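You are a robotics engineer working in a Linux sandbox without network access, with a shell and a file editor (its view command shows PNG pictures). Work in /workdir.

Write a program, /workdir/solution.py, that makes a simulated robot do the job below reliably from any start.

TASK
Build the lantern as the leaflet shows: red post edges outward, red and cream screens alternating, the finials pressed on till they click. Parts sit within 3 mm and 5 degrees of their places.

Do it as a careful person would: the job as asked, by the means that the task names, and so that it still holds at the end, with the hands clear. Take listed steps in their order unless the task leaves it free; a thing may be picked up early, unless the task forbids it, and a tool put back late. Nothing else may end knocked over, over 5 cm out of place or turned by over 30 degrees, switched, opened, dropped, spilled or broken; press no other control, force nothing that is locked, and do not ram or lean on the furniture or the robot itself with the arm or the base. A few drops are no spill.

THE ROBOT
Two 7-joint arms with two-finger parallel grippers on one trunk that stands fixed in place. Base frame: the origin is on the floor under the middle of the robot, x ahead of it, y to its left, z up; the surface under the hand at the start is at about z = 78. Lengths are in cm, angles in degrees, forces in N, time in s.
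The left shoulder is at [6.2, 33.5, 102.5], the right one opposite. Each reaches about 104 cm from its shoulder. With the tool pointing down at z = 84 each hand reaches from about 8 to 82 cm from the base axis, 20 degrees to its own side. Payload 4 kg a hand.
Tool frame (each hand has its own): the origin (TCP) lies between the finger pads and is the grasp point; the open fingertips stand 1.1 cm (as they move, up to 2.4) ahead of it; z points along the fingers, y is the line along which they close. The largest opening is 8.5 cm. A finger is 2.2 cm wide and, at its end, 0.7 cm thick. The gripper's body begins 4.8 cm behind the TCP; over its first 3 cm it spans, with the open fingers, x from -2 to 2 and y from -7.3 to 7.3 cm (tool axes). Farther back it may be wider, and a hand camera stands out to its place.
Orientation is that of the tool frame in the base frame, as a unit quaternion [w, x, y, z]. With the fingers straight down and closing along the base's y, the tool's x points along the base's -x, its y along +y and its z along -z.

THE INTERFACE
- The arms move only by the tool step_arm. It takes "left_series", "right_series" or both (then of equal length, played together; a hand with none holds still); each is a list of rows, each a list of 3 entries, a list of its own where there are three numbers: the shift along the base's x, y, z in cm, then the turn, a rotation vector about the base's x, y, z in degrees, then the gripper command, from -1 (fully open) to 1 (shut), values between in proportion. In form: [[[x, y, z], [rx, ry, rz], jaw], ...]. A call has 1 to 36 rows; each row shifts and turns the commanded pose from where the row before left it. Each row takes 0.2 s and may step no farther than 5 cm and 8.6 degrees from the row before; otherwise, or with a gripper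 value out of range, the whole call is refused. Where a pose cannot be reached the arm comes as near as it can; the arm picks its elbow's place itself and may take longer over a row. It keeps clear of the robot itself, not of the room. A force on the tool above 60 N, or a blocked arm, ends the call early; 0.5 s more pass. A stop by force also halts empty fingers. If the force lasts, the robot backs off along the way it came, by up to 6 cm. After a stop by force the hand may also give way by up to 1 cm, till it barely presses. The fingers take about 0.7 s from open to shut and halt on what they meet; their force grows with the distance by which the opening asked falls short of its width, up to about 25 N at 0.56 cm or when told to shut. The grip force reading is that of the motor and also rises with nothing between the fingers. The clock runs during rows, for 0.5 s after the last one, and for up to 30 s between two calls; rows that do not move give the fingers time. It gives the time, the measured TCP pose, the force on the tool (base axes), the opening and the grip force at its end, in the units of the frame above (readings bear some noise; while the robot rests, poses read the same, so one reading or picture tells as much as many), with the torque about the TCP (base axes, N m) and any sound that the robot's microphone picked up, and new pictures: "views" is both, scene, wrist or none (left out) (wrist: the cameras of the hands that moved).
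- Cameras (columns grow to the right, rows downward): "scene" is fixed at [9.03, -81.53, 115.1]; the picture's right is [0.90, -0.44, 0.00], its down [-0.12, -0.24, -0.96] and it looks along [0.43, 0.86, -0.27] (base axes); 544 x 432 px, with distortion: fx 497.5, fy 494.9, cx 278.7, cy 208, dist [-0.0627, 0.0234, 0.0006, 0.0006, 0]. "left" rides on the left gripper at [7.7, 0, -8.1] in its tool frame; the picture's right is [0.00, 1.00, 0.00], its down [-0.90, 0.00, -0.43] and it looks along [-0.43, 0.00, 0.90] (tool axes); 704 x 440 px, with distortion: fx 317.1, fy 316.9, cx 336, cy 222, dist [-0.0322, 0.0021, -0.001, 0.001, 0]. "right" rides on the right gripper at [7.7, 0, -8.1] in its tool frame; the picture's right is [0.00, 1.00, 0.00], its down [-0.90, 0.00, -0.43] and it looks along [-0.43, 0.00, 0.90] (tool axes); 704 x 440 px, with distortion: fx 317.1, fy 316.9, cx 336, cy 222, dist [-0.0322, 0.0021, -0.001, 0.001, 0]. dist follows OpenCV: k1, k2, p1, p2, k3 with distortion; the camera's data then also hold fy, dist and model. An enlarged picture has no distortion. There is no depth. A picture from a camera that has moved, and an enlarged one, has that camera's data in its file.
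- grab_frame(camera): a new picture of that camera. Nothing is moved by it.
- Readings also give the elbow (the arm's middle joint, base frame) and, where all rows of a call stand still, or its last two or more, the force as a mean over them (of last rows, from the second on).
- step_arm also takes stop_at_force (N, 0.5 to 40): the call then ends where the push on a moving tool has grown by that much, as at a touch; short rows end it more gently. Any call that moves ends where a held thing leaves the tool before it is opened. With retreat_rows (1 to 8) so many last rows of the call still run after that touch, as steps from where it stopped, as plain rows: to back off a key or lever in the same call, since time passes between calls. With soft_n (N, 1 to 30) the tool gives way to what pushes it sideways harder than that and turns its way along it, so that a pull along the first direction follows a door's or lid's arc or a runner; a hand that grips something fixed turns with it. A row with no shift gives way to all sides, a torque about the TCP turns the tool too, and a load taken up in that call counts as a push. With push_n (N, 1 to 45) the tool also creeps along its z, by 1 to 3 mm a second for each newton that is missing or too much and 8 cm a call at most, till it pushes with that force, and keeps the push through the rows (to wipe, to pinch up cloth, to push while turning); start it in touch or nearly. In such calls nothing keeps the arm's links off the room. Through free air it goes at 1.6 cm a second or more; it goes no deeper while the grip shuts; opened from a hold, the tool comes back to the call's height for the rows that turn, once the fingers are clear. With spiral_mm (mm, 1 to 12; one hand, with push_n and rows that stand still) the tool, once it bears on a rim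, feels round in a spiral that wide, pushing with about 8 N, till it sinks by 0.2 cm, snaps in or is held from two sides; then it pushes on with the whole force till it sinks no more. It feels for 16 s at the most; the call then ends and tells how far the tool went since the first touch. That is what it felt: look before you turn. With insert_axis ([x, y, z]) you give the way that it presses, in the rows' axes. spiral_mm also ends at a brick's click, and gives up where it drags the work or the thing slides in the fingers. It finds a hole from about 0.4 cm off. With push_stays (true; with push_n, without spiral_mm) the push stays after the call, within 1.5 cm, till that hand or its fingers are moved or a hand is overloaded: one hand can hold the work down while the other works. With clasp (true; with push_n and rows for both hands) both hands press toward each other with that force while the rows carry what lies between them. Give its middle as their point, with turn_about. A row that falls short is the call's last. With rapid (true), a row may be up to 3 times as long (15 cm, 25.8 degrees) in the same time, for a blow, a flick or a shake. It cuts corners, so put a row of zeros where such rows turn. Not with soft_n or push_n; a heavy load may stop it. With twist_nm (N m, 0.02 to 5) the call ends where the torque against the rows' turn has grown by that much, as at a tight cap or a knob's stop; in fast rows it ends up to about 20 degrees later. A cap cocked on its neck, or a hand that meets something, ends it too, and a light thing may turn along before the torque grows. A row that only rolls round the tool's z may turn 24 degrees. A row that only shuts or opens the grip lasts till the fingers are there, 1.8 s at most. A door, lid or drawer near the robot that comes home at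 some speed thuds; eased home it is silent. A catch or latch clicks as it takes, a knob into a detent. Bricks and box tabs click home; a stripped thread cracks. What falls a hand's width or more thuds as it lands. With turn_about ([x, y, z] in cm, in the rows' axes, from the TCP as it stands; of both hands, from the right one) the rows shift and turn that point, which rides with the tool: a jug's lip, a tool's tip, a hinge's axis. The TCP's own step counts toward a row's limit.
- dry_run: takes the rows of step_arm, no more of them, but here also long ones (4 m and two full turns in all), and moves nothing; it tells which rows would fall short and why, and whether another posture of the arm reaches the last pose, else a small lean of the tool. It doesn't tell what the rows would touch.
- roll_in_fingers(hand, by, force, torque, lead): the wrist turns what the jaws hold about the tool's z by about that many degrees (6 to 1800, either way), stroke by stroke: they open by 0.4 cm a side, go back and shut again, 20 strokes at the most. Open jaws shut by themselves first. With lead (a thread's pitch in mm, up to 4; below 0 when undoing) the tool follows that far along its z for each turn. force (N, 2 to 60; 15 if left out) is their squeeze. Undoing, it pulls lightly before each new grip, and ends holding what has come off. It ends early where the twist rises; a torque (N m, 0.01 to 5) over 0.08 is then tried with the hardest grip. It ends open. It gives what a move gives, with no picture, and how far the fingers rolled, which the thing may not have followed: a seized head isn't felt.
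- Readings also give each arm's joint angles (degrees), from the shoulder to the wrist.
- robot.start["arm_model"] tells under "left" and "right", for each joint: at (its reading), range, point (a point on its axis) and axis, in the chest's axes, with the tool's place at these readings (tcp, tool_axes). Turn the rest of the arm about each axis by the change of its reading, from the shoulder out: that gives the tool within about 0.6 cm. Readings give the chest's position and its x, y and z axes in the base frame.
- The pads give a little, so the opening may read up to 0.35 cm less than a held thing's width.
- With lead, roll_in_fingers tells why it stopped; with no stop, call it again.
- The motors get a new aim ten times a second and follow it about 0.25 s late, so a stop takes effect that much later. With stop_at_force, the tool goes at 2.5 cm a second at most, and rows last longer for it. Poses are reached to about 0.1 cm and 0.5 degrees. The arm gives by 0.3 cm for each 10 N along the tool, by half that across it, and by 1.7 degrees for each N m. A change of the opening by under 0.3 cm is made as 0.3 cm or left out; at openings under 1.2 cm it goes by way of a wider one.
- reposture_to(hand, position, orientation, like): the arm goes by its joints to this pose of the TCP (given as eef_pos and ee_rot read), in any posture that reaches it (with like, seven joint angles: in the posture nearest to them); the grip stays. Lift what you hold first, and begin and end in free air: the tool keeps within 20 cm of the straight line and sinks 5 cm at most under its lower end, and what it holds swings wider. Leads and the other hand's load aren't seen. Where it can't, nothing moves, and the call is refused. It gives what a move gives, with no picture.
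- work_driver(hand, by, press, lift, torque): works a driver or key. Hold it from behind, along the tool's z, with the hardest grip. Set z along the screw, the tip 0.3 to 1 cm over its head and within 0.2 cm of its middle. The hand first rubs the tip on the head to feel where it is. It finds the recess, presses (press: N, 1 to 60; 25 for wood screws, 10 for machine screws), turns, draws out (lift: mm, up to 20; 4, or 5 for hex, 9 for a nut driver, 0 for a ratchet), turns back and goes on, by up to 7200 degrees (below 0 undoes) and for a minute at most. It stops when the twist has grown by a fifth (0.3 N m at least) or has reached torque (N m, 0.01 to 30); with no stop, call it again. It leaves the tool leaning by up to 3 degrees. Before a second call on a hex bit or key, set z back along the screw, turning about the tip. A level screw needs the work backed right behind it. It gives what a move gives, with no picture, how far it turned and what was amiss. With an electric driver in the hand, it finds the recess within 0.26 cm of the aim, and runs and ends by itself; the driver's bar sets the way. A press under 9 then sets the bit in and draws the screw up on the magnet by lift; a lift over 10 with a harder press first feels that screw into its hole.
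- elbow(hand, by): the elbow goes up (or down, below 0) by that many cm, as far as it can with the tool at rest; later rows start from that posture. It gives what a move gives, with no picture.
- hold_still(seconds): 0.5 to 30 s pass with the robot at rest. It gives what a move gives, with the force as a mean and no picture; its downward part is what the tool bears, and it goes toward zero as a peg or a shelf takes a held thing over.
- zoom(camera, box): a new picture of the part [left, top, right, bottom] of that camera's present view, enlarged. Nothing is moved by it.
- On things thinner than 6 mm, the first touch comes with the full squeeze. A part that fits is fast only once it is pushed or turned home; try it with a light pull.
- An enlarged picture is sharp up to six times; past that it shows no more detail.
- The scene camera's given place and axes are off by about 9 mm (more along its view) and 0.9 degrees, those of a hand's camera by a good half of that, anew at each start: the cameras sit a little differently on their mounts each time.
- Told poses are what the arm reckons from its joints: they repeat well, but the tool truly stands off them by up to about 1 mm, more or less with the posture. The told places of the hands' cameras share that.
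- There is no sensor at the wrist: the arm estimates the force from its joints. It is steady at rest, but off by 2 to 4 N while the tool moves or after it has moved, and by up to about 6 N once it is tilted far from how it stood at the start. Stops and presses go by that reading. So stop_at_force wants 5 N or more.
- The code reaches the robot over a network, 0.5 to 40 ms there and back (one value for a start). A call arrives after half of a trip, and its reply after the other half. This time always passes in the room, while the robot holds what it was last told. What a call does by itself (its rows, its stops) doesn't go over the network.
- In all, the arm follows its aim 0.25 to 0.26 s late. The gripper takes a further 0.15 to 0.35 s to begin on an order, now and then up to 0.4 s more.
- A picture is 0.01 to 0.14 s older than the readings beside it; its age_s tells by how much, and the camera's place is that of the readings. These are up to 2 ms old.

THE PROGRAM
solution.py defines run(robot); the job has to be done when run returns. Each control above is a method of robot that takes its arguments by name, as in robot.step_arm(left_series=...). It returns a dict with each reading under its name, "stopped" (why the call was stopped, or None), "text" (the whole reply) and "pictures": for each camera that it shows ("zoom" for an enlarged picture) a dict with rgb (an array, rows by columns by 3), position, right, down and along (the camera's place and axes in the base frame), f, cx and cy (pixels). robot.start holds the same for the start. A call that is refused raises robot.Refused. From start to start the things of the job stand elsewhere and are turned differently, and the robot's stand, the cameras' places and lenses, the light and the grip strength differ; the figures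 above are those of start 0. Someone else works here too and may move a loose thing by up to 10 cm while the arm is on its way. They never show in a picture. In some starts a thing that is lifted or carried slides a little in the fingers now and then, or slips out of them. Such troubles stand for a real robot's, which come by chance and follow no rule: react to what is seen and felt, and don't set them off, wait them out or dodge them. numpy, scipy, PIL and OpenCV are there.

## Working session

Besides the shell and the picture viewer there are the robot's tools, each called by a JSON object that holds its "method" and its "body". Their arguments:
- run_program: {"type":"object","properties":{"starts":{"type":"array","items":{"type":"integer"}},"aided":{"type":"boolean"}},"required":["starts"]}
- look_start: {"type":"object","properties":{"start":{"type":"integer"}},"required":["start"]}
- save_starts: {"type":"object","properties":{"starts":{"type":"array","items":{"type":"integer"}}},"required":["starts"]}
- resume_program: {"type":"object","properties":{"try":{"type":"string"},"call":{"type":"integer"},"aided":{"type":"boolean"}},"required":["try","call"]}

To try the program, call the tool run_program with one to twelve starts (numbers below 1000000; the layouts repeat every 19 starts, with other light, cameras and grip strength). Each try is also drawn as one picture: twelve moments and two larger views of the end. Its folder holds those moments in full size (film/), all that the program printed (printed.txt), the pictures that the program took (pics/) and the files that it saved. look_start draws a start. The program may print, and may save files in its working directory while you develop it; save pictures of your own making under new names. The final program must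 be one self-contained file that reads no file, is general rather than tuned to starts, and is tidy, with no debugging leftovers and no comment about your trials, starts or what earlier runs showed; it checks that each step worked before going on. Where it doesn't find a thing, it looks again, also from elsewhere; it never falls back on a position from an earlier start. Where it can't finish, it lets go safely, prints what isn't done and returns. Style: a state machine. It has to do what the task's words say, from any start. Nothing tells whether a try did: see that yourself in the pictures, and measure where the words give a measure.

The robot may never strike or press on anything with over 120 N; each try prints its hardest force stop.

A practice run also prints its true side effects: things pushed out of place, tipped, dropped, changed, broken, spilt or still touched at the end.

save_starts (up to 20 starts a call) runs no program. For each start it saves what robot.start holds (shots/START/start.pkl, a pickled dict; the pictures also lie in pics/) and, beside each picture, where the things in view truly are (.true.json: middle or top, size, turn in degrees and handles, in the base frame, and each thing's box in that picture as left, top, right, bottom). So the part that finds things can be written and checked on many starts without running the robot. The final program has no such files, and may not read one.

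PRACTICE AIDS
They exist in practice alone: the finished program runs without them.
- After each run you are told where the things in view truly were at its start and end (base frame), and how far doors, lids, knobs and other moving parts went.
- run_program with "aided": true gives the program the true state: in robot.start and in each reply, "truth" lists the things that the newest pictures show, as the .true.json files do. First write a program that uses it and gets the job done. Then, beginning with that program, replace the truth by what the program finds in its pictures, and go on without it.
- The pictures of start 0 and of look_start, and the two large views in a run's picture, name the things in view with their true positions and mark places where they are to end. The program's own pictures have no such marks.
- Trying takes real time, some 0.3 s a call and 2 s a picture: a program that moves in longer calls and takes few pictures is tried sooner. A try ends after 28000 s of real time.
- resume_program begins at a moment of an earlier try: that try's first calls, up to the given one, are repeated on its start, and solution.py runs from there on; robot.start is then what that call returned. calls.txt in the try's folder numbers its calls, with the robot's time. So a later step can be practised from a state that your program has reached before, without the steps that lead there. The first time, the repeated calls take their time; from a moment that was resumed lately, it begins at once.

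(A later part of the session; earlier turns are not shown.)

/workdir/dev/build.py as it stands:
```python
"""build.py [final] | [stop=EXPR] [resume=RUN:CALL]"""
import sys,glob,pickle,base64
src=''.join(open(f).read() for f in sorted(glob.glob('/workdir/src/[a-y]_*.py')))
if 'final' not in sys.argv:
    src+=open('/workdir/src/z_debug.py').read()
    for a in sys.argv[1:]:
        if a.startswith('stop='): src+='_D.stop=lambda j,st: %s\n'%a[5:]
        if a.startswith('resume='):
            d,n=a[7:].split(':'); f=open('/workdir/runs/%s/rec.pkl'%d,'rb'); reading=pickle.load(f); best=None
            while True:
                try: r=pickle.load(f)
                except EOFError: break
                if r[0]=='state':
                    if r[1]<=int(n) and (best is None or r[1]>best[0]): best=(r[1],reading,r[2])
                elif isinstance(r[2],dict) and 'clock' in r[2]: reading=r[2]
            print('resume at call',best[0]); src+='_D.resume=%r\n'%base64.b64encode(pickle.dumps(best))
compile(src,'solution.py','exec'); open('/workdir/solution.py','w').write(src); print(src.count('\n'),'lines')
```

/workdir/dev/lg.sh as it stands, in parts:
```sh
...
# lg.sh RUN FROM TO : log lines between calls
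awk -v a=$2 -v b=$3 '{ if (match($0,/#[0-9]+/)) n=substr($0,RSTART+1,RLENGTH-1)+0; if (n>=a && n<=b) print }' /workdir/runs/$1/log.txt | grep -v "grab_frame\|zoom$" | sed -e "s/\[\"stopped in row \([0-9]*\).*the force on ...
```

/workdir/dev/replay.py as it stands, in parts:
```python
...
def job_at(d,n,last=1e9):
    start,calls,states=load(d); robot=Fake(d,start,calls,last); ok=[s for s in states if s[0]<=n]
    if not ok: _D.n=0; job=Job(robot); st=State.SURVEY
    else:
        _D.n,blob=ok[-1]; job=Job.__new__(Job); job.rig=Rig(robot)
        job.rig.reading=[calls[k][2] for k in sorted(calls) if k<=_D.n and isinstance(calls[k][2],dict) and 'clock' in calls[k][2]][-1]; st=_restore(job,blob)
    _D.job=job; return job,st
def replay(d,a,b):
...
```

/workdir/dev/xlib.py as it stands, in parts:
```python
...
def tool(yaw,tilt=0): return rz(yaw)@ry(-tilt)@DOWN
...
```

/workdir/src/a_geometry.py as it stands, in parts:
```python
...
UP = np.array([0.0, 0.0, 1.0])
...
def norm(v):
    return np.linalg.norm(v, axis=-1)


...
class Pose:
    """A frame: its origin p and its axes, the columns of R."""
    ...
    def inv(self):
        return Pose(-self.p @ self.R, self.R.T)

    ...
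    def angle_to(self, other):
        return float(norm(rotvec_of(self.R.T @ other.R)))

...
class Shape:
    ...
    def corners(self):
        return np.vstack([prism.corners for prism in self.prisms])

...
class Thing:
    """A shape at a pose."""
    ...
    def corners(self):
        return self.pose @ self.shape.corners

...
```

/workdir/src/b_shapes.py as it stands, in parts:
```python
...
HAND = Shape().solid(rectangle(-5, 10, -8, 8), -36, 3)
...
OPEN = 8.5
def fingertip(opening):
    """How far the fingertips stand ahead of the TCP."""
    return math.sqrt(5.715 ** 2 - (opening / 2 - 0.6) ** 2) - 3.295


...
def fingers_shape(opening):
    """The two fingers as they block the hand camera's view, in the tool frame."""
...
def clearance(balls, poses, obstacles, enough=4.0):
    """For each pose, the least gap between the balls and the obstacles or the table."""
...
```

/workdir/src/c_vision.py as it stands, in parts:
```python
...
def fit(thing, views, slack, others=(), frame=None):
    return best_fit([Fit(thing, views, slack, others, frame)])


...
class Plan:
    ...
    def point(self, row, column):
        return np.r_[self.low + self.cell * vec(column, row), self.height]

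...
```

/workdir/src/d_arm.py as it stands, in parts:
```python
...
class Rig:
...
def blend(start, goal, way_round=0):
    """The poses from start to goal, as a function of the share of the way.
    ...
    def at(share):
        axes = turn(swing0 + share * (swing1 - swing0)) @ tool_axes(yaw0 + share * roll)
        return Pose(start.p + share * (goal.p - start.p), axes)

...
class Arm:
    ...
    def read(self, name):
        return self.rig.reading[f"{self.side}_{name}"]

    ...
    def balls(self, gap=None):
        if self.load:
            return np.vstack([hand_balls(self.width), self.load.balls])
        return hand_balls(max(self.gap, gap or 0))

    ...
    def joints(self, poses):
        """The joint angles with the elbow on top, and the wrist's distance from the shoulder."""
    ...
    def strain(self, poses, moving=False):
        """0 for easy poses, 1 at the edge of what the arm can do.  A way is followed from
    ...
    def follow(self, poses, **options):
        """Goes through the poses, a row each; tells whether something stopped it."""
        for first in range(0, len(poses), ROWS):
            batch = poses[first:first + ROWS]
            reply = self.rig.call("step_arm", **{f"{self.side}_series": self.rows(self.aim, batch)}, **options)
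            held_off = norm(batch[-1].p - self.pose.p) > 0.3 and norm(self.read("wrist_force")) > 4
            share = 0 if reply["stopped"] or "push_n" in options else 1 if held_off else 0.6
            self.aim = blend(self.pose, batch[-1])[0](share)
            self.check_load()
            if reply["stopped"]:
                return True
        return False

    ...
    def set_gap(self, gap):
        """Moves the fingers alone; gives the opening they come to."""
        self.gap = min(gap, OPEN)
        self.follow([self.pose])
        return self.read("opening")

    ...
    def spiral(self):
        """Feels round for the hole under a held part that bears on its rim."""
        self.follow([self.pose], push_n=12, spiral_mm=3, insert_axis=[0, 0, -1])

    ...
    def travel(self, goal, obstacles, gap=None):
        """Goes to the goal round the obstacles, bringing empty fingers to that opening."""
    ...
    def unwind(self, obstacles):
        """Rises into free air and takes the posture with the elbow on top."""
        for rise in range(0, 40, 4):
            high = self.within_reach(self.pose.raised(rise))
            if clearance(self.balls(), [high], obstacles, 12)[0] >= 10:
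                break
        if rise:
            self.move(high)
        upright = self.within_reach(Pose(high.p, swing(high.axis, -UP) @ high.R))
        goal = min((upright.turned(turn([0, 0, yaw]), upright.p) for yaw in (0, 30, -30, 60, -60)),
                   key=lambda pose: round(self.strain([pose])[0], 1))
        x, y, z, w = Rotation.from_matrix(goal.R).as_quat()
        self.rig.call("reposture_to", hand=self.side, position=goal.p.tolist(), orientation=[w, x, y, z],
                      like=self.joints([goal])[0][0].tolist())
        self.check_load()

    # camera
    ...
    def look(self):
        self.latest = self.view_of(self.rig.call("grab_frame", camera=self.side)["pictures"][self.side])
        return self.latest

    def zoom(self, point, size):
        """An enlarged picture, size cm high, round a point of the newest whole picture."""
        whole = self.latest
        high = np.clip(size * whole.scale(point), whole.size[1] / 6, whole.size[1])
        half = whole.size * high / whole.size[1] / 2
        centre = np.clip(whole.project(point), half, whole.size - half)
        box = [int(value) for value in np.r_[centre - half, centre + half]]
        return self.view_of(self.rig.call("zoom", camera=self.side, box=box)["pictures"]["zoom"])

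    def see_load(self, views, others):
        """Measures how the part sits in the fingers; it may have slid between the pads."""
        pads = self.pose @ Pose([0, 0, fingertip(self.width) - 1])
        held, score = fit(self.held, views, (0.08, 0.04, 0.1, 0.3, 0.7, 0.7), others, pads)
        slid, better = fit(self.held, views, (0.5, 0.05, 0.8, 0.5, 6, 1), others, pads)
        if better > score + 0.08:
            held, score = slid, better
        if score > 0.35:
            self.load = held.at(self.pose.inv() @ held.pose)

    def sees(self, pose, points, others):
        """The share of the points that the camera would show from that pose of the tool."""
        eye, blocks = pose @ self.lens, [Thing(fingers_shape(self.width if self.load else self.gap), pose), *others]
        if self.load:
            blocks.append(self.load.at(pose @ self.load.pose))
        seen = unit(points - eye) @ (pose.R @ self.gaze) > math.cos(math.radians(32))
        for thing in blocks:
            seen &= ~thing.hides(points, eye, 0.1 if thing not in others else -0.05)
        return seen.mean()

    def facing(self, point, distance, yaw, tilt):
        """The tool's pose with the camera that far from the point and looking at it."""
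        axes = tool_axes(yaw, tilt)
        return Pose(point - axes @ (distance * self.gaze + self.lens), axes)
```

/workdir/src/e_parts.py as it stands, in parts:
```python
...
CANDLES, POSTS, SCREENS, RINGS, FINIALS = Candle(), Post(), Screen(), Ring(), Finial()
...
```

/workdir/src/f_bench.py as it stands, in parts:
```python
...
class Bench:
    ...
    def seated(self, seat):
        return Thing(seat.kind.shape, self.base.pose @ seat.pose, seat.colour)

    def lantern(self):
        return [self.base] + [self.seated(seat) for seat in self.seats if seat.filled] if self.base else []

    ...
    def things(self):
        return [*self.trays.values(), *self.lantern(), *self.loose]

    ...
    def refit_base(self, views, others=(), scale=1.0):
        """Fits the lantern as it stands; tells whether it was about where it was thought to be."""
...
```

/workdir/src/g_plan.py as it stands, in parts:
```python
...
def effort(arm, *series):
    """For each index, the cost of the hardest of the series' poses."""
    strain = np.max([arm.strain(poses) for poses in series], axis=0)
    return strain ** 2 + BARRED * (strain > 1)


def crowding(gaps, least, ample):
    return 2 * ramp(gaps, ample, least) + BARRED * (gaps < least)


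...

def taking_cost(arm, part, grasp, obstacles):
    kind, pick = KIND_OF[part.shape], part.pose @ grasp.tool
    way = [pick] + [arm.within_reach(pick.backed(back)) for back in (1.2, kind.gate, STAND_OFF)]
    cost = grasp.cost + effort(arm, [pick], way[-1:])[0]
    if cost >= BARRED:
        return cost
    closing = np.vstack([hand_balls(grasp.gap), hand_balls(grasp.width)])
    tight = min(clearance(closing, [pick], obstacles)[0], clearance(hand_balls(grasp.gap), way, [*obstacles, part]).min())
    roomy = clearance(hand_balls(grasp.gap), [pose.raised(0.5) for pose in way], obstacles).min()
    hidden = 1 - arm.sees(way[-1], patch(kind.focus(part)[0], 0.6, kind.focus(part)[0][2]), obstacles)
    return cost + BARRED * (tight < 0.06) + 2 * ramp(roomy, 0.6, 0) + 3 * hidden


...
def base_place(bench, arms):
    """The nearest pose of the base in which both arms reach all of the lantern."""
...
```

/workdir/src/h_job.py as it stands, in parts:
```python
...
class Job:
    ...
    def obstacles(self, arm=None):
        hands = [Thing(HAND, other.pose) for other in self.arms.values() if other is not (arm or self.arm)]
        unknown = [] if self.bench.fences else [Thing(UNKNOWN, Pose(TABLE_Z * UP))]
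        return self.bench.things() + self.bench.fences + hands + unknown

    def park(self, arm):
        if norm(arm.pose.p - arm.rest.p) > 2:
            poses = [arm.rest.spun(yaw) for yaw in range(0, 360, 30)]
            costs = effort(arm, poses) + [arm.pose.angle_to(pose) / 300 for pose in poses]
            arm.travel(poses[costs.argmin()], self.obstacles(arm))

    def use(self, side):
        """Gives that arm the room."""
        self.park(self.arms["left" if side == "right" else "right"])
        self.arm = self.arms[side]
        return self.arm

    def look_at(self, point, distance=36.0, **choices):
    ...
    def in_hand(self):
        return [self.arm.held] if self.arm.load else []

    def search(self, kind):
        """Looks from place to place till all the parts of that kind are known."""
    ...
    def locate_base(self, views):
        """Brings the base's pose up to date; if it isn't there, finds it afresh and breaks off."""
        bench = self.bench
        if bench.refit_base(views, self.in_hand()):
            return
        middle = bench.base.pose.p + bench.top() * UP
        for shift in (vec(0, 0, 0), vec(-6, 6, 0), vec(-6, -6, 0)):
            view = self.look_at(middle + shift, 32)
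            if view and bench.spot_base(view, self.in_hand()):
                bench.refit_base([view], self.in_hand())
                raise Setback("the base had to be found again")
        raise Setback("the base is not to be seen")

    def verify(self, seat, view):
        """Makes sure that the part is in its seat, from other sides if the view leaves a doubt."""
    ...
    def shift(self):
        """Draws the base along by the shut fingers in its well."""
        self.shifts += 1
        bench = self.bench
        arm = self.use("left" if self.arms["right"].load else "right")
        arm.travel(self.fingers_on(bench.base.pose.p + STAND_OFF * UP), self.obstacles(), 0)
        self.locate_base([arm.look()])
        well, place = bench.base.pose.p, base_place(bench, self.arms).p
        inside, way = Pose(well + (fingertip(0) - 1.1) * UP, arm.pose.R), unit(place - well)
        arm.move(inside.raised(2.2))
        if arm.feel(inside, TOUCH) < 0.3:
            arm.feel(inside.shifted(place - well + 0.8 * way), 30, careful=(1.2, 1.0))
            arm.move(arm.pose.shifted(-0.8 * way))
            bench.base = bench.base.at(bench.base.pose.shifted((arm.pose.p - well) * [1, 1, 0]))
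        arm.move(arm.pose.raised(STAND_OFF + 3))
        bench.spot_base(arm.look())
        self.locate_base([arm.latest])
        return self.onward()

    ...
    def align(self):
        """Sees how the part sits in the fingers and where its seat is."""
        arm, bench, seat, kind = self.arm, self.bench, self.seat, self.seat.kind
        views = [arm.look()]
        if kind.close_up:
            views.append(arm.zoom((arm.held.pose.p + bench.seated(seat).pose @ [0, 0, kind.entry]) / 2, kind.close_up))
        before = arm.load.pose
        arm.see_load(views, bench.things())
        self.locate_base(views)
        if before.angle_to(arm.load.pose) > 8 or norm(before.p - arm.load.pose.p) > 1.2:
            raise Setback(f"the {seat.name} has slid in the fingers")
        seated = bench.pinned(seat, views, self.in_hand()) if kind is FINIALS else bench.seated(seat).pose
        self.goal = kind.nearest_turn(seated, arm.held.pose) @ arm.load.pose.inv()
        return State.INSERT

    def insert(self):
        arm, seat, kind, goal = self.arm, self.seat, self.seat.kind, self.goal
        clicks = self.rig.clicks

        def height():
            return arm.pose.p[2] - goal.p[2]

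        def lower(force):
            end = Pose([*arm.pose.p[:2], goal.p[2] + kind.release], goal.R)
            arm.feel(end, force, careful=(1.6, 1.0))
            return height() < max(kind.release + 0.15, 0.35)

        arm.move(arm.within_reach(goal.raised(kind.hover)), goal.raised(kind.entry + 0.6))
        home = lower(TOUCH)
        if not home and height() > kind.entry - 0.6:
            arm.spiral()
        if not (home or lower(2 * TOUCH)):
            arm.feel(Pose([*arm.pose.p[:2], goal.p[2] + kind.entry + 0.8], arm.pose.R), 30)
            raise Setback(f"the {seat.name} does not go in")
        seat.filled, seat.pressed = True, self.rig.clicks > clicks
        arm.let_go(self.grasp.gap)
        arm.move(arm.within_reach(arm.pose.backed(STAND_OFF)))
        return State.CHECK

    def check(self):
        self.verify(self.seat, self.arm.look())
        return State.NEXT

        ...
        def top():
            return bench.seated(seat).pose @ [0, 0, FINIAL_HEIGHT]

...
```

```bash
cd /workdir; python3 - <<'E'
s=open('src/d_arm.py').read()
s=s.replace("""            held_off = norm(batch[-1].p - self.pose.p) > 0.3 and norm(self.read("wrist_force")) > 4
            share = 0 if reply["stopped"] or "push_n" in options else 1 if held_off else 0.6
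            self.aim = blend(self.pose, batch[-1])[0](share)
""","""            pressing = norm(batch[-1].p - self.pose.p) > 0.25 and norm(self.read("wrist_force")) > 3
            self.aim = blend(self.pose, batch[-1])[0](0 if reply["stopped"] else 1 if pressing else 0.6)
""")
s=s.replace("""        self.gap = min(gap, OPEN)
        self.follow([self.pose])
""","""        if norm(self.aim.p - self.pose.p) > 0.25:
            self.follow([self.pose])
        self.gap = min(gap, OPEN)
        self.follow([self.aim])
""")
s=s.replace("self.follow([self.pose], push_n=12","self.follow([self.aim], push_n=12")
s=s.replace("""like=self.joints([goal])[0][0].tolist())
""","""like=self.joints([goal])[0][0].tolist())
        self.aim = self.pose
""")
s=s.replace('''        """An enlarged picture, size cm high, round a point of the newest whole picture."""
        whole = self.latest
''','''        """An enlarged picture, size cm high, round the point."""
        moved = self.latest is None or norm(self.latest.tool.p - self.pose.p) > 0.1
        whole = self.look() if moved or self.latest.tool.angle_to(self.pose) > 0.3 else self.latest
''')
a=s.index("    def see_load(self"); b=s.index("    def sees(self")
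s=s[:a]+'''    def see_load(self, views, aside, others):
        """Measures how the part sits in the fingers.  It may have slid between the pads, which
        only the views from aside show well; the hand's own then settle the last millimetre."""
        pads = self.pose @ Pose([0, 0, fingertip(self.width) - 1])
        others = [*others, Thing(fingers_shape(self.width), self.pose)]
        held, score = fit(self.held, views + aside, (0.08, 0.04, 0.1, 0.3, 0.7, 0.7), others, pads)
        slid, better = fit(self.held, views + aside, (0.5, 0.05, 0.8, 0.5, 6, 1), others, pads)
        held, score = fit(slid if better > score + 0.08 else self.held, views, (0.08, 0.04, 0.03, 0.3, 0.5, 0.7), others, pads)
        if score > 0.35:
            self.load = held.at(self.pose.inv() @ held.pose)

'''+s[b:]
open('src/d_arm.py','w').write(s)

s=open('src/g_plan.py').read()
s=s.replace('''def taking_cost(''','''def lookout(arm, place, obstacles):
    """A pose beside the lantern from which the camera sees it nearly from the side."""
    choices = list(itertools.product((40, 44, 36), (110, 100, 120, 90, 135), (42, 32)))
    poses = [arm.facing(place + 11 * UP, distance, -side * arm.sign + 2 * (90 - side) * -arm.sign, tilt)
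             for distance, side, tilt in choices]
    costs = effort(arm, poses) + crowding(clearance(arm.balls(OPEN), poses, obstacles), 1.0, 3.0)
    return poses[np.argmin(costs + np.linspace(0, 0.3, len(poses)))]


def taking_cost(''')
s=s.replace("""    choices = list(itertools.product((40, 44, 36), (110, 100, 120, 90, 135), (42, 32)))
    poses = [arm.facing(place + 11 * UP, distance, -side * arm.sign + 2 * (90 - side) * -arm.sign, tilt)
             for distance, side, tilt in choices]
""","""    poses = [arm.facing(place + 11 * UP, distance, -yaw * arm.sign, tilt)
             for distance, yaw, tilt in itertools.product((43, 47, 39), (75, 85, 65, 95, 50), (40, 30))]
""")
open('src/g_plan.py','w').write(s)

s=open('src/h_job.py').read()
s=s.replace('''        """Gives that arm the room."""
        self.park(self.arms["left" if side == "right" else "right"])
        self.arm = self.arms[side]
        return self.arm
''','''        """Gives that arm the room; the other one keeps its camera on the lantern."""
        self.arm, other = self.arms[side], self.arms["left" if side == "right" else "right"]
        if self.calibrated:
            bench = self.bench
            pose = lookout(other, base_place(bench, self.arms).p, bench.things() + bench.fences)
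            if norm(other.pose.p - pose.p) > 3 or other.pose.angle_to(pose) > 8:
                if Thing(HAND, pose).distance(self.arm.pose @ self.arm.balls()[:, :3]).min() < 7:
                    self.park(self.arm)
                other.travel(pose, self.obstacles(other), None if other.load else OPEN)
        else:
            self.park(other)
        return self.arm

    def aside(self, point, size):
        """An enlarged picture from the hand that is not at work."""
        return [arm.zoom(point, size) for arm in self.arms.values() if arm is not self.arm]
''')
s=s.replace("""        arm.see_load(views, bench.things())
""","""        arm.see_load(views, self.aside(arm.held.middle, np.ptp(arm.held.corners[:, 2]) + 4 + 8 * (kind is RINGS)), bench.things())
""")
s=s.replace("return height() < max(kind.release + 0.15, 0.35)","return height() < max(kind.release + 0.15, 0.5)")
s=s.replace("""        seat.filled, seat.pressed = True, self.rig.clicks > clicks
        arm.let_go""","""        self.locate_base([arm.look()])
        seat.filled, seat.pressed = True, self.rig.clicks > clicks
        arm.let_go""")
s=s.replace("""        self.verify(self.seat, self.arm.look())
""","""        self.aside(self.bench.seated(self.seat).middle, self.seat.kind.height + 5)
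        self.verify(self.seat, self.arm.look())
""")
open('src/h_job.py','w').write(s)
E
cat > /tmp/t10.py <<'E'
import sys; sys.argv=['x']
exec(open('/workdir/dev/replay.py').read())
job,st=job_at('011_start2',100)
for side in ('left','right'):
    arm=job.arms[side]; p=lookout(arm,job.bench.base.pose.p,job.bench.things()+job.bench.fences)
    print(side,p.p,p.axis,p@arm.lens,arm.joints([p]),arm.strain([p]))
E
python3 /tmp/t10.py
```

```text
left [ 34.27  24.72 108.31] [ 0.17 -0.62 -0.77] [ 31.44  35.58 109.59] (array([[-25.34,  -4.44,   0.  , 117.8 , -40.17,  78.6 , -67.13]]), array([39.06])) [0.]
right [ 34.38 -29.26 108.36] [ 0.17  0.62 -0.77] [ 31.42 -39.94 109.63] (array([[-33.66,  -1.22,  -0.  , 114.7 , -37.82,  83.3 , -61.04]]), array([40.66])) [0.]
```

```bash
cd /workdir; python3 - <<'E'
s=open('src/h_job.py').read()
s=s.replace("""        if bench.refit_base(views, self.in_hand()):
            return
        middle = bench.base.pose.p + bench.top() * UP
""","""        middle = bench.base.pose.p + bench.top() * UP
        if bench.refit_base(views, self.in_hand()) or bench.refit_base(self.aside(middle, 40), self.in_hand()):
            return
""")
s=s.replace("""        return [self.arm.held] if self.arm.load else []
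""","""        arm = self.arm
        return [arm.held, Thing(fingers_shape(arm.width), arm.pose)] if arm.load else []
""")
open('src/h_job.py','w').write(s)
E
cat > dev/sm.py <<'E'
"""sm.py RUNPREFIX : summary of the logs"""
import sys,glob,re
for d in sorted(glob.glob('/workdir/runs/%s*'%sys.argv[1]),key=lambda d:int(d.split('start')[1])):
    L=open(d+'/log.txt').read().split('\n'); out=[]; st=''; n=0
    for l in L:
        m=re.search(r'#(\d+)',l)
        if m: n=m[1]
        if l.startswith('== '): st=l
        if 'SETBACK' in l: out.append('#%s %s %s: %s'%(n,st.split()[1],' '.join(st.split()[5:7])[:18],l[11:]))
        if 'spiral_mm' in l: out.append('#%s spiral %s %s'%(n,' '.join(st.split()[5:7]),re.search(r'touch: (\[.*?\])',l)[1] if 'touch:' in l else l[-80:]))
        if 'Traceback' in l: out.append('CRASH')
        if 'heard' in l and 'snap' not in l: out.append('#%s %s'%(n,re.search(r"heard[^']*",l)[0]))
        if 'stopped' in l and 'changed by as much' not in l and 'spiral' not in l and 'snap' not in l: out.append('#%s %s'%(n,l[l.index('stopped'):][:110]))
    print(d.split('/')[-1],st); print('\n'.join('    '+o for o in out[:int(sys.argv[2]) if len(sys.argv)>2 else 12]))
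E
python3 dev/build.py
```

```text
2273 lines
```

{"method": "run_program", "body": {"starts": [3,4,6,7,8,9,10,13], "aided": true}}

```text
start 3: the program ran to its end; ended at 479 s after 367 calls; force stops 0; side effects: none; picture: runs/012_start3/film.png
truly, at the start (base frame, cm): lantern base middle [51.7, -0.9, 79.3], turned -95.0 degrees; battery candle middle [41.9, 21.9, 82.8], turned 146.0 degrees; top ring middle [40.1, -29.2, 80.5], turned -88.0 degrees; lantern post middle [48.0, 32.1, 86.7], turned -90.0 degrees; lantern screen middle [52.8, -33.9, 84.7], turned -88.0 degrees; lantern post middle [48.0, 25.1, 86.7], turned -90.0 degrees; lantern screen middle [52.4, -23.5, 84.7], turned -88.0 degrees; lantern post middle [48.0, 18.1, 86.7], turned -90.0 degrees; lantern screen middle [56.9, -23.3, 84.7], turned -88.0 degrees; lantern post middle [55.0, 32.1, 86.7], turned -90.0 degrees; lantern screen middle [57.3, -33.7, 84.7], turned -88.0 degrees; lantern post middle [55.0, 25.1, 86.7], turned -90.0 degrees; lantern screen middle [61.8, -33.6, 84.7], turned -88.0 degrees; lantern post middle [55.0, 18.1, 86.7], turned -90.0 degrees; lantern screen middle [61.4, -23.2, 84.7], turned -88.0 degrees; brass finial middle [33.8, 31.6, 79.7], turned -128.0 degrees
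truly, at the end (base frame, cm): lantern base middle [51.4, -1.4, 79.3], turned -94.0 degrees; battery candle middle [51.5, -1.3, 83.2], turned -128.0 degrees; top ring middle [40.1, -29.2, 80.5], turned -88.0 degrees; lantern post middle [58.5, 2.0, 87.0], turned 25.0 degrees; lantern screen middle [48.1, -33.7, 81.2], turned 179.0 degrees; lantern post middle [50.8, -9.2, 87.0], turned -94.0 degrees; lantern screen middle [52.4, -23.5, 84.7], turned -88.0 degrees; lantern post middle [57.9, -5.8, 87.0], turned -34.0 degrees; lantern screen middle [56.9, -23.3, 84.7], turned -88.0 degrees; lantern post middle [44.9, 3.0, 87.0], turned 145.0 degrees; lantern screen middle [57.3, -33.7, 84.7], turned -88.0 degrees; lantern post middle [52.0, 6.4, 87.0], turned 85.0 degrees; lantern screen middle [61.8, -33.6, 84.7], turned -88.0 degrees; lantern post middle [44.3, -4.8, 87.0], turned -155.0 degrees; lantern screen middle [61.4, -23.2, 84.7], turned -88.0 degrees; brass finial middle [33.8, 31.6, 79.7], turned -128.0 degrees
insert: the red screen does not go in
align: the base had to be found again
insert: the red screen does not go in
insert: the red screen does not go in
insert: the red screen does not go in
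insert: the red screen does not go in
insert: the red screen does not go in
not done: red screen not in place, red screen not in place, red screen not in place, cream screen not in place, cream screen not in place, cream screen not in place, ring not in place, finial not in place, finial not in place, finial not in place, finial not in place, finial not in place, finial not in place

start 4: the program ran to its end; ended at 389 s after 279 calls; force stops 0; side effects: none; picture: runs/012_start4/film.png
truly, at the start (base frame, cm): lantern base middle [47.3, -2.3, 79.3], turned 7.0 degrees; battery candle middle [41.2, 8.5, 80.6], turned 175.0 degrees; top ring middle [40.2, -25.5, 80.5], turned -94.0 degrees; lantern post middle [48.0, 32.1, 86.7], turned -90.0 degrees; lantern screen middle [52.3, -31.4, 84.7], turned -94.0 degrees; lantern post middle [48.0, 25.1, 86.7], turned -90.0 degrees; lantern screen middle [53.0, -21.1, 84.7], turned -94.0 degrees; lantern post middle [48.0, 18.1, 86.7], turned -90.0 degrees; lantern screen middle [57.5, -21.3, 84.7], turned -94.0 degrees; lantern post middle [55.0, 32.1, 86.7], turned -90.0 degrees; lantern screen middle [56.8, -31.7, 84.7], turned -94.0 degrees; lantern post middle [55.0, 25.1, 86.7], turned -90.0 degrees; lantern screen middle [61.3, -32.0, 84.7], turned -94.0 degrees; lantern post middle [55.0, 18.1, 86.7], turned -90.0 degrees; lantern screen middle [62.0, -21.6, 84.7], turned -94.0 degrees; brass finial middle [34.4, 35.7, 79.7], turned 109.0 degrees
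truly, at the end (base frame, cm): lantern base middle [47.3, -2.3, 79.3], turned 7.0 degrees; battery candle middle [47.3, -2.3, 83.2], turned 97.0 degrees; top ring middle [40.2, -25.5, 80.5], turned -94.0 degrees; lantern post middle [44.2, -9.5, 87.0], turned -116.0 degrees; lantern screen middle [52.3, -31.4, 84.7], turned -94.0 degrees; lantern post middle [55.1, -1.3, 87.0], turned 7.0 degrees; lantern screen middle [53.0, -21.1, 84.7], turned -94.0 degrees; lantern post middle [52.0, -8.6, 87.0], turned -53.0 degrees; lantern screen middle [57.5, -21.3, 84.7], turned -94.0 degrees; lantern post middle [39.4, -3.2, 87.0], turned -174.0 degrees; lantern screen middle [56.8, -31.7, 84.7], turned -94.0 degrees; lantern post middle [42.4, -11.6, 81.7], turned 14.0 degrees; lantern screen middle [61.3, -32.0, 84.7], turned -94.0 degrees; lantern post middle [50.3, 5.0, 87.0], turned 68.0 degrees; lantern screen middle [62.0, -21.6, 84.7], turned -94.0 degrees; brass finial middle [34.6, 35.8, 79.7], turned 21.0 degrees
check: the post is not in its place
take: the post is not where it was
take: the post is not where it was
take: the post is not where it was
choose: no post can be taken
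choose: no post can be taken
choose: no post can be taken
choose: no post can be taken
not done: post not in place, red screen not in place, red screen not in place, red screen not in place, cream screen not in place, cream screen not in place, cream screen not in place, ring not in place, finial not in place, finial not in place, finial not in place, finial not in place, finial not in place, finial not in place

start 6: the program ran to its end; ended at 510 s after 332 calls; force stops 0; side effects: lan screen3 is still touched; picture: runs/012_start6/film.png
truly, at the start (base frame, cm): lantern base middle [50.1, -6.9, 79.3], turned -89.0 degrees; battery candle middle [28.9, 5.6, 82.0], turned -28.0 degrees; top ring middle [34.4, -34.2, 80.5], turned -92.0 degrees; lantern post middle [43.0, 27.1, 86.7], turned -90.0 degrees; lantern screen middle [46.7, -39.7, 84.7], turned -92.0 degrees; lantern post middle [43.0, 20.1, 86.7], turned -90.0 degrees; lantern screen middle [47.0, -29.3, 84.7], turned -92.0 degrees; lantern post middle [43.0, 13.1, 86.7], turned -90.0 degrees; lantern screen middle [51.5, -29.5, 84.7], turned -92.0 degrees; lantern post middle [50.0, 27.1, 86.7], turned -90.0 degrees; lantern screen middle [51.2, -39.9, 84.7], turned -92.0 degrees; lantern post middle [50.0, 20.1, 86.7], turned -90.0 degrees; lantern screen middle [55.7, -40.0, 84.7], turned -92.0 degrees; lantern post middle [50.0, 13.1, 86.7], turned -90.0 degrees; lantern screen middle [56.0, -29.6, 84.7], turned -92.0 degrees; brass finial middle [38.7, 27.1, 79.7], turned 40.0 degrees
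truly, at the end (base frame, cm): lantern base middle [46.0, -10.3, 79.3], turned -62.0 degrees; battery candle middle [46.0, -10.5, 83.2], turned -92.0 degrees; top ring middle [34.3, -34.2, 80.5], turned -91.0 degrees; lantern post middle [50.2, -3.7, 87.0], turned 58.0 degrees; lantern screen middle [52.1, -7.1, 86.6], turned -62.0 degrees; lantern post middle [49.7, -17.3, 87.0], turned -62.0 degrees; lantern screen middle [46.3, -3.4, 86.6], turned -2.0 degrees; lantern post middle [53.8, -10.6, 87.0], turned -2.0 degrees; lantern screen middle [40.1, -6.7, 86.6], turned -123.0 degrees; lantern post middle [38.1, -10.0, 87.0], turned 178.0 degrees; lantern screen middle [51.1, -41.4, 87.4], turned -92.0 degrees; lantern post middle [42.3, -3.4, 87.0], turned 118.0 degrees; lantern screen middle [45.7, -17.3, 86.6], turned -2.0 degrees; lantern post middle [41.8, -17.0, 87.0], turned -122.0 degrees; lantern screen middle [55.9, -29.5, 84.7], turned -91.0 degrees; brass finial middle [38.7, 27.1, 79.7], turned 40.0 degrees
insert: step_arm was refused: row 1 steps farther than a row can; nothing moved
carry: the right hand fell short
carry: the right hand fell short
carry: the right hand fell short
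carry: the right hand fell short
carry: the right hand fell short
carry: the right hand fell short
finish: the right hand fell short
not done: cream screen not in place, cream screen not in place, ring not in place, finial not in place, finial not in place, finial not in place, finial not in place, finial not in place, finial not in place

start 7: the program ran to its end; ended at 799 s after 568 calls; force stops 0; side effects: none; picture: runs/012_start7/film.png
truly, at the start (base frame, cm): lantern base middle [50.8, -0.3, 79.3], turned 13.0 degrees; battery candle middle [34.6, 10.4, 82.0], turned 37.0 degrees; top ring middle [39.6, -28.1, 80.5], turned -95.0 degrees; lantern post middle [50.6, 33.3, 86.7], turned -92.0 degrees; lantern screen middle [51.7, -34.2, 84.7], turned -95.0 degrees; lantern post middle [50.3, 26.3, 86.7], turned -92.0 degrees; lantern screen middle [52.5, -23.9, 84.7], turned -95.0 degrees; lantern post middle [50.0, 19.3, 86.7], turned -92.0 degrees; lantern screen middle [57.0, -24.2, 84.7], turned -95.0 degrees; lantern post middle [57.6, 33.0, 86.7], turned -92.0 degrees; lantern screen middle [56.2, -34.6, 84.7], turned -95.0 degrees; lantern post middle [57.3, 26.0, 86.7], turned -92.0 degrees; lantern screen middle [60.6, -34.9, 84.7], turned -95.0 degrees; lantern post middle [57.0, 19.0, 86.7], turned -92.0 degrees; lantern screen middle [61.5, -24.6, 84.7], turned -95.0 degrees; brass finial middle [46.1, 31.9, 79.7], turned 11.0 degrees
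truly, at the end (base frame, cm): lantern base middle [49.7, -0.5, 79.3], turned 12.0 degrees; battery candle middle [49.7, -0.4, 83.2], turned -55.0 degrees; top ring middle [49.6, -0.5, 93.2], turned -108.0 degrees; lantern post middle [47.2, -8.1, 87.1], turned -108.0 degrees; lantern screen middle [54.8, 4.2, 86.6], turned -48.0 degrees; lantern post middle [57.3, 1.1, 87.0], turned 12.0 degrees; lantern screen middle [56.3, -2.6, 86.6], turned -108.0 degrees; lantern post middle [54.9, -6.3, 87.1], turned -47.0 degrees; lantern screen middle [51.1, -7.3, 86.6], turned -168.0 degrees; lantern post middle [44.4, 5.3, 87.0], turned 133.0 degrees; lantern screen middle [48.2, 6.3, 86.6], turned -167.0 degrees; lantern post middle [42.0, -2.2, 87.0], turned -168.0 degrees; lantern screen middle [43.1, 1.6, 86.6], turned -108.0 degrees; lantern post middle [52.1, 7.0, 87.1], turned 72.0 degrees; lantern screen middle [44.5, -5.2, 86.6], turned -48.0 degrees; brass finial middle [44.3, 5.4, 95.0], turned -154.0 degrees
take: the finial lies otherwise than it seemed
not done: red screen not in place, red screen not in place, red screen not in place, cream screen not in place

start 8: the program ran to its end; ended at 419 s after 336 calls; force stops 0; side effects: none; picture: runs/012_start8/film.png
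truly, at the start (base frame, cm): lantern base middle [55.0, -1.8, 79.3], turned 16.0 degrees; battery candle middle [44.7, 20.0, 82.8], turned -166.0 degrees; top ring middle [44.4, -28.1, 80.5], turned -87.0 degrees; lantern post middle [53.0, 32.2, 86.7], turned -90.0 degrees; lantern screen middle [57.1, -32.7, 84.7], turned -87.0 degrees; lantern post middle [53.0, 25.2, 86.7], turned -90.0 degrees; lantern screen middle [56.6, -22.3, 84.7], turned -87.0 degrees; lantern post middle [53.0, 18.2, 86.7], turned -90.0 degrees; lantern screen middle [61.1, -22.1, 84.7], turned -87.0 degrees; lantern post middle [60.0, 32.2, 86.7], turned -90.0 degrees; lantern screen middle [61.6, -32.5, 84.7], turned -87.0 degrees; lantern post middle [60.0, 25.2, 86.7], turned -90.0 degrees; lantern screen middle [66.1, -32.3, 84.7], turned -87.0 degrees; lantern post middle [60.0, 18.2, 86.7], turned -90.0 degrees; lantern screen middle [65.6, -21.9, 84.7], turned -87.0 degrees; brass finial middle [39.0, 33.5, 80.0], turned -90.0 degrees
truly, at the end (base frame, cm): lantern base middle [52.4, -3.5, 79.3], turned 23.0 degrees; battery candle middle [52.4, -3.6, 83.2], turned 84.0 degrees; top ring middle [44.4, -28.1, 80.5], turned -87.0 degrees; lantern post middle [51.5, -11.3, 87.0], turned -98.0 degrees; lantern screen middle [56.6, 1.9, 86.6], turned -37.0 degrees; lantern post middle [59.7, -0.5, 87.0], turned 23.0 degrees; lantern screen middle [56.6, -22.3, 84.7], turned -87.0 degrees; lantern post middle [59.8, -8.1, 87.6], turned -38.0 degrees; lantern screen middle [60.9, -18.6, 82.3], turned -87.0 degrees; lantern post middle [46.2, 1.2, 87.0], turned 143.0 degrees; lantern screen middle [61.6, -32.5, 84.7], turned -87.0 degrees; lantern post middle [45.2, -6.6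, 87.0], turned -157.0 degrees; lantern screen middle [66.1, -32.3, 84.7], turned -87.0 degrees; lantern post middle [53.4, 4.2, 87.0], turned 83.0 degrees; lantern screen middle [65.6, -21.9, 84.7], turned -87.0 degrees; brass finial middle [48.2, 35.1, 79.7], turned -94.0 degrees
insert: the base had to be found again
align: the base had to be found again
align: the base had to be found again
align: the base had to be found again
align: the base had to be found again
align: the base had to be found again
align: the base had to be found again
not done: red screen not in place, red screen not in place, cream screen not in place, cream screen not in place, cream screen not in place, ring not in place, finial not in place, finial not in place, finial not in place, finial not in place, finial not in place, finial not in place

start 9: the program ran to its end; ended at 393 s after 273 calls; force stops 0; side effects: none; picture: runs/012_start9/film.png
truly, at the start (base frame, cm): lantern base middle [51.1, -2.1, 79.3], turned 14.0 degrees; battery candle middle [41.5, 15.2, 82.8], turned -173.0 degrees; top ring middle [39.3, -26.4, 80.5], turned -92.0 degrees; lantern post middle [48.0, 32.1, 86.7], turned -90.0 degrees; lantern screen middle [51.6, -32.0, 84.7], turned -92.0 degrees; lantern post middle [48.0, 25.1, 86.7], turned -90.0 degrees; lantern screen middle [51.9, -21.6, 84.7], turned -92.0 degrees; lantern post middle [48.0, 18.1, 86.7], turned -90.0 degrees; lantern screen middle [56.4, -21.7, 84.7], turned -92.0 degrees; lantern post middle [55.0, 32.1, 86.7], turned -90.0 degrees; lantern screen middle [56.1, -32.1, 84.7], turned -92.0 degrees; lantern post middle [55.0, 25.1, 86.7], turned -90.0 degrees; lantern screen middle [60.6, -32.3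, 84.7], turned -92.0 degrees; lantern post middle [55.0, 18.1, 86.7], turned -90.0 degrees; lantern screen middle [60.9, -21.9, 84.7], turned -92.0 degrees; brass finial middle [31.7, 18.1, 79.7], turned -179.0 degrees
truly, at the end (base frame, cm): lantern base middle [53.1, -2.3, 79.3], turned 1.0 degrees; battery candle middle [53.2, -2.3, 83.2], turned 173.0 degrees; top ring middle [39.3, -26.4, 80.5], turned -92.0 degrees; lantern post middle [49.3, -9.2, 87.0], turned -119.0 degrees; lantern screen middle [42.2, -48.9, 79.4], turned -55.0 degrees; lantern post middle [61.0, -2.2, 87.0], turned 1.0 degrees; lantern screen middle [51.9, -21.6, 84.7], turned -92.0 degrees; lantern post middle [57.1, -9.0, 87.0], turned -59.0 degrees; lantern screen middle [56.4, -21.7, 84.7], turned -92.0 degrees; lantern post middle [49.1, 4.4, 87.0], turned 121.0 degrees; lantern screen middle [56.1, -32.1, 84.7], turned -92.0 degrees; lantern post middle [45.3, -2.4, 87.0], turned -179.0 degrees; lantern screen middle [60.6, -32.3, 84.7], turned -92.0 degrees; lantern post middle [56.9, 4.6, 87.0], turned 61.0 degrees; lantern screen middle [60.9, -21.9, 84.7], turned -92.0 degrees; brass finial middle [31.7, 18.3, 79.7], turned 91.0 degrees
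insert: the base had to be found again
insert: the red screen does not go in
insert: the red screen does not go in
insert: the red screen does not go in
align: the red screen has slid in the fingers
insert: the red screen does not go in
insert: the red screen does not go in
not done: red screen not in place, red screen not in place, red screen not in place, cream screen not in place, cream screen not in place, cream screen not in place, ring not in place, finial not in place, finial not in place, finial not in place, finial not in place, finial not in place, finial not in place

start 10: the program ran to its end; ended at 850 s after 585 calls; force stops 0; side effects: none; picture: runs/012_start10/film.png
truly, at the start (base frame, cm): lantern base middle [68.2, -6.7, 79.3], turned 108.0 degrees; battery candle middle [52.8, 3.0, 80.0], turned 1.0 degrees; top ring middle [54.0, -32.1, 80.5], turned -93.0 degrees; lantern post middle [63.0, 27.1, 86.7], turned -90.0 degrees; lantern screen middle [66.2, -38.0, 84.7], turned -93.0 degrees; lantern post middle [63.0, 20.1, 86.7], turned -90.0 degrees; lantern screen middle [66.8, -27.6, 84.7], turned -93.0 degrees; lantern post middle [63.0, 13.1, 86.7], turned -90.0 degrees; lantern screen middle [71.3, -27.8, 84.7], turned -93.0 degrees; lantern post middle [70.0, 27.1, 86.7], turned -90.0 degrees; lantern screen middle [70.7, -38.2, 84.7], turned -93.0 degrees; lantern post middle [70.0, 20.1, 86.7], turned -90.0 degrees; lantern screen middle [75.2, -38.4, 84.7], turned -93.0 degrees; lantern post middle [70.0, 13.1, 86.7], turned -90.0 degrees; lantern screen middle [75.8, -28.0, 84.7], turned -93.0 degrees; brass finial middle [58.4, 27.9, 79.7], turned 1.0 degrees
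truly, at the end (base frame, cm): lantern base middle [51.7, -3.6, 79.3], turned 105.0 degrees; battery candle middle [51.7, -3.5, 83.2], turned -162.0 degrees; top ring middle [51.6, -3.6, 93.2], turned -75.0 degrees; lantern post middle [57.2, 2.0, 87.0], turned 45.0 degrees; lantern screen middle [58.4, -1.8, 86.6], turned -75.0 degrees; lantern post middle [53.7, -11.2, 87.1], turned -75.0 degrees; lantern screen middle [53.4, 3.1, 86.6], turned -15.0 degrees; lantern post middle [59.3, -5.6, 87.0], turned -15.0 degrees; lantern screen middle [46.7, 1.3, 86.6], turned -135.0 degrees; lantern post middle [46.1, -9.1, 87.0], turned -136.0 degrees; lantern screen middle [56.6, -8.5, 86.6], turned -135.0 degrees; lantern post middle [49.6, 4.0, 87.0], turned 105.0 degrees; lantern screen middle [49.8, -10.3, 86.6], turned -15.0 degrees; lantern post middle [44.0, -1.5, 87.1], turned 165.0 degrees; lantern screen middle [45.0, -5.4, 86.6], turned -75.0 degrees; brass finial middle [43.9, -1.5, 95.0], turned -120.0 degrees
take: the finial is not where it was
not done: red screen not in place

start 13: the program did not end by itself; ended at 20916 s after 13337 calls; force stops 0; side effects: none; picture: runs/012_start13/film.png
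truly, at the start (base frame, cm): lantern base middle [55.6, -6.6, 79.3], turned -89.0 degrees; battery candle middle [43.7, 15.9, 82.8], turned 137.0 degrees; top ring middle [49.3, -34.4, 80.5], turned -87.0 degrees; lantern post middle [58.0, 27.2, 86.7], turned -90.0 degrees; lantern screen middle [62.1, -39.0, 84.7], turned -87.0 degrees; lantern post middle [58.0, 20.2, 86.7], turned -90.0 degrees; lantern screen middle [61.6, -28.6, 84.7], turned -87.0 degrees; lantern post middle [58.0, 13.2, 86.7], turned -90.0 degrees; lantern screen middle [66.1, -28.4, 84.7], turned -87.0 degrees; lantern post middle [65.0, 27.2, 86.7], turned -90.0 degrees; lantern screen middle [66.6, -38.8, 84.7], turned -87.0 degrees; lantern post middle [65.0, 20.2, 86.7], turned -90.0 degrees; lantern screen middle [71.1, -38.6, 84.7], turned -87.0 degrees; lantern post middle [65.0, 13.2, 86.7], turned -90.0 degrees; lantern screen middle [70.6, -28.2, 84.7], turned -87.0 degrees; brass finial middle [41.6, 29.2, 79.7], turned 55.0 degrees
truly, at the end (base frame, cm): lantern base middle [51.3, -3.9, 79.3], turned -86.0 degrees; top ring middle [51.4, -3.9, 93.2], turned -86.0 degrees; lantern post middle [57.9, 0.5, 87.0], turned 34.0 degrees; lantern screen middle [58.3, -3.5, 86.6], turned -86.0 degrees; lantern post middle [51.8, -11.8, 87.0], turned -86.0 degrees; lantern screen middle [54.4, 2.3, 86.6], turned -26.0 degrees; lantern post middle [58.4, -7.4, 87.0], turned -26.0 degrees; lantern screen middle [47.5, 1.8, 86.6], turned -146.0 degrees; lantern post middle [44.8, -8.3, 87.0], turned -146.0 degrees; lantern screen middle [55.1, -9.7, 86.6], turned -146.0 degrees; lantern post middle [50.8, 3.9, 87.0], turned 94.0 degrees; lantern screen middle [48.2, -10.1,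 86.6], turned -27.0 degrees; lantern post middle [44.3, -0.4, 87.0], turned 154.0 degrees; lantern screen middle [44.5, -4.3, 86.6], turned -87.0 degrees; brass finial middle [41.8, 29.1, 79.7], turned -33.0 degrees; brass finial middle [55.6, 35.2, 78.9], turned 180.0 degrees
take: the finial lies otherwise than it seemed
take: the finial lies otherwise than it seemed
```

```bash
cd /workdir; du -sh runs/012_start13; head -c 300000 runs/012_start13/log.txt > /tmp/l13.txt; cp /tmp/l13.txt runs/012_start13/log.txt; python3 dev/sm.py 012 9; grep "^== " /tmp/l13.txt | sed -n 130,165p | cut -c1-220
```

```text
1.8G	runs/012_start13
012_start3 == FINISH #358 t465 real723 red screen@30 
    #302 spiral red screen@30 [-0.22, 0.13, -0.06]
    #304 INSERT red screen@30: the red screen does not go in
    #313 ALIGN red screen@30: the base had to be found again
    #322 INSERT red screen@30: the red screen does not go in
    #331 INSERT red screen@30: the red screen does not go in
    #340 INSERT red screen@30: the red screen does not go in
    #349 INSERT red screen@30: the red screen does not go in
    #358 INSERT red screen@30: the red screen does not go in
012_start4 == FINISH #275 t382 real578 post@120 
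    #166 spiral post@180 [-0.07, 0.21, -0.16]
    #179 CHECK post@180: the post is not in its place
    #227 TAKE post@120 POST: the post is not where it was
    #251 TAKE post@120 POST: the post is not where it was
    #255 TAKE post@120 POST: the post is not where it was
    #255 CHOOSE post@120: no post can be taken
    #263 CHOOSE post@120: no post can be taken
    #269 CHOOSE post@120: no post can be taken
    #275 CHOOSE post@120: no post can be taken
012_start6 == FINISH #330 t507 real829 cream screen@-30 
    #142 spiral post@60 [-0.48, -0.15, -1.4]
    #186 spiral post@120 [-0.19, -0.11, -0.07]
    #208 spiral post@180 [-0.14, -0.17, -1.41]
    #317 spiral cream screen@-30 [-0.2, 0.25, -8.02]
    #318 INSERT cream screen@-30: step_arm was refused: row 1 steps farther than a row can; nothing moved
    #320 CARRY cream screen@-30: the right hand fell short
    #322 CARRY cream screen@-30: the right hand fell short
    #324 CARRY cream screen@-30: the right hand fell short
    #326 CARRY cream screen@-30: the right hand fell short
012_start7 == FINISH #564 t791 real1204  
    #400 TAKE finial@-120 FINIAL: the finial lies otherwise than it seemed
012_start8 == FINISH #327 t404 real657 red screen@-90 
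    #256 spiral red screen@-90 [-0.14, -0.17, -0.03]
    #268 INSERT red screen@-90: the base had to be found again
    #282 ALIGN red screen@-90: the base had to be found again
    #291 ALIGN red screen@-90: the base had to be found again
    #300 ALIGN red screen@-90: the base had to be found again
    #309 ALIGN red screen@-90: the base had to be found again
    #318 ALIGN red screen@-90: the base had to be found again
    #327 ALIGN red screen@-90: the base had to be found again
012_start9 == FINISH #264 t379 real637 red screen@30 
    #208 spiral red screen@30 [-0.15, -0.18, 0.0]
    #214 INSERT red screen@30: the base had to be found again
    #223 INSERT red screen@30: the red screen does not go in
    #232 INSERT red screen@30: the red screen does not go in
    #241 INSERT red screen@30: the red screen does not go in
    #246 ALIGN red screen@30: the red screen has slid in the fingers
    #255 INSERT red screen@30: the red screen does not go in
    #264 INSERT red screen@30: the red screen does not go in
012_start10 == FINISH #581 t842 real1253  
    #458 TAKE finial@120 FINIAL: the finial is not where it was
012_start13 == TAKE #2
    #424 TAKE finial@60 FINIAL: the finial lies otherwise than it seemed
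    #428 TAKE finial@60 FINIAL: the finial lies otherwise than it seemed
== NEXT #428 t619 real923 finial@60 
== CHOOSE #428 t619 real923 finial@60 
== TAKE #428 t619 real925 finial@60 FINIAL [47.55 30.7  79.71] az-158 ln90.2 ERR[4.6  1.15 0.01] tyaw-33.0 ttilt90 tool [46.85 30.42 81.37] fingers [ 0.  0. -1.] cost 1.2 direct False
== RELAY #436 t631 real948 finial@60 
== NEXT #441 t642 real961 finial@60 
== CHOOSE #441 t642 real961 finial@60 
== TAKE #441 t642 real963 finial@60 FINIAL [55.57 34.05 78.9 ] az90 ln90.0 ERR[13.77  6.19 -0.8 ] tyaw-33.0 ttilt90 tool [55.57 34.8  80.56] fingers [ 0.  0. -1.] cost 1.2 direct False
== RELAY #449 t652 real971 finial@60 
== NEXT #454 t660 real980 finial@60 
== CHOOSE #454 t660 real980 finial@60 
== TAKE #454 t660 real982 finial@60 FINIAL [55.57 34.05 78.9 ] az90 ln90.0 ERR[13.77  6.19 -0.8 ] tyaw-33.0 ttilt90 tool [55.57 34.8  80.56] fingers [ 0.  0. -1.] cost 1.2 direct False
== RELAY #460 t669 real990 finial@60 
== NEXT #463 t675 real997 finial@60 
== CHOOSE #463 t675 real997 finial@60 
== TAKE #463 t675 real999 finial@60 FINIAL [55.57 34.05 78.9 ] az90 ln90.0 ERR[13.77  6.19 -0.8 ] tyaw-33.0 ttilt90 tool [55.57 34.8  80.56] fingers [ 0.  0. -1.] cost 1.2 direct False
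== RELAY #471 t685 real1008 finial@60 
== NEXT #474 t692 real1016 finial@60 
== CHOOSE #474 t692 real1016 finial@60 
== TAKE #474 t692 real1017 finial@60 FINIAL [55.57 34.05 78.9 ] az90 ln90.0 ERR[13.77  6.19 -0.8 ] tyaw-33.0 ttilt90 tool [55.57 34.8  80.56] fingers [ 0.  0. -1.] cost 1.2 direct False
== RELAY #482 t702 real1025 finial@60 
== NEXT #487 t710 real1035 finial@60 
== CHOOSE #487 t710 real1035 finial@60 
== TAKE #487 t710 real1036 finial@60 FINIAL [55.57 34.05 78.9 ] az90 ln90.0 ERR[13.77  6.19 -0.8 ] tyaw-33.0 ttilt90 tool [55.57 34.8  80.56] fingers [ 0.  0. -1.] cost 1.2 direct False
== RELAY #493 t719 real1044 finial@60 
== NEXT #498 t727 real1053 finial@60 
== CHOOSE #498 t727 real1053 finial@60 
== TAKE #498 t727 real1054 finial@60 FINIAL [55.57 34.05 78.9 ] az90 ln90.0 ERR[13.77  6.19 -0.8 ] tyaw-33.0 ttilt90 tool [55.57 34.8  80.56] fingers [ 0.  0. -1.] cost 1.2 direct False
== RELAY #504 t736 real1063 finial@60 
== NEXT #507 t743 real1071 finial@60 
== CHOOSE #507 t743 real1071 finial@60 
== TAKE #507 t743 real1072 finial@60 FINIAL [55.57 34.05 78.9 ] az90 ln90.0 ERR[13.77  6.19 -0.8 ] tyaw-33.0 ttilt90 tool [55.57 34.8  80.56] fingers [ 0.  0. -1.] cost 1.2 direct False
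== RELAY #515 t753 real1081 finial@60 
== NEXT #518 t760 real1088 finial@60 
== CHOOSE #518 t760 real1088 finial@60 
== TAKE #518 t760 real1089 finial@60 FINIAL [55.57 34.05 78.9 ] az90 ln90.0 ERR[13.77  6.19 -0.8 ] tyaw-33.0 ttilt90 tool [55.57 34.8  80.56] fingers [ 0.  0. -1.] cost 1.2 direct False
== RELAY #524 t768 real1097 finial@60 
```

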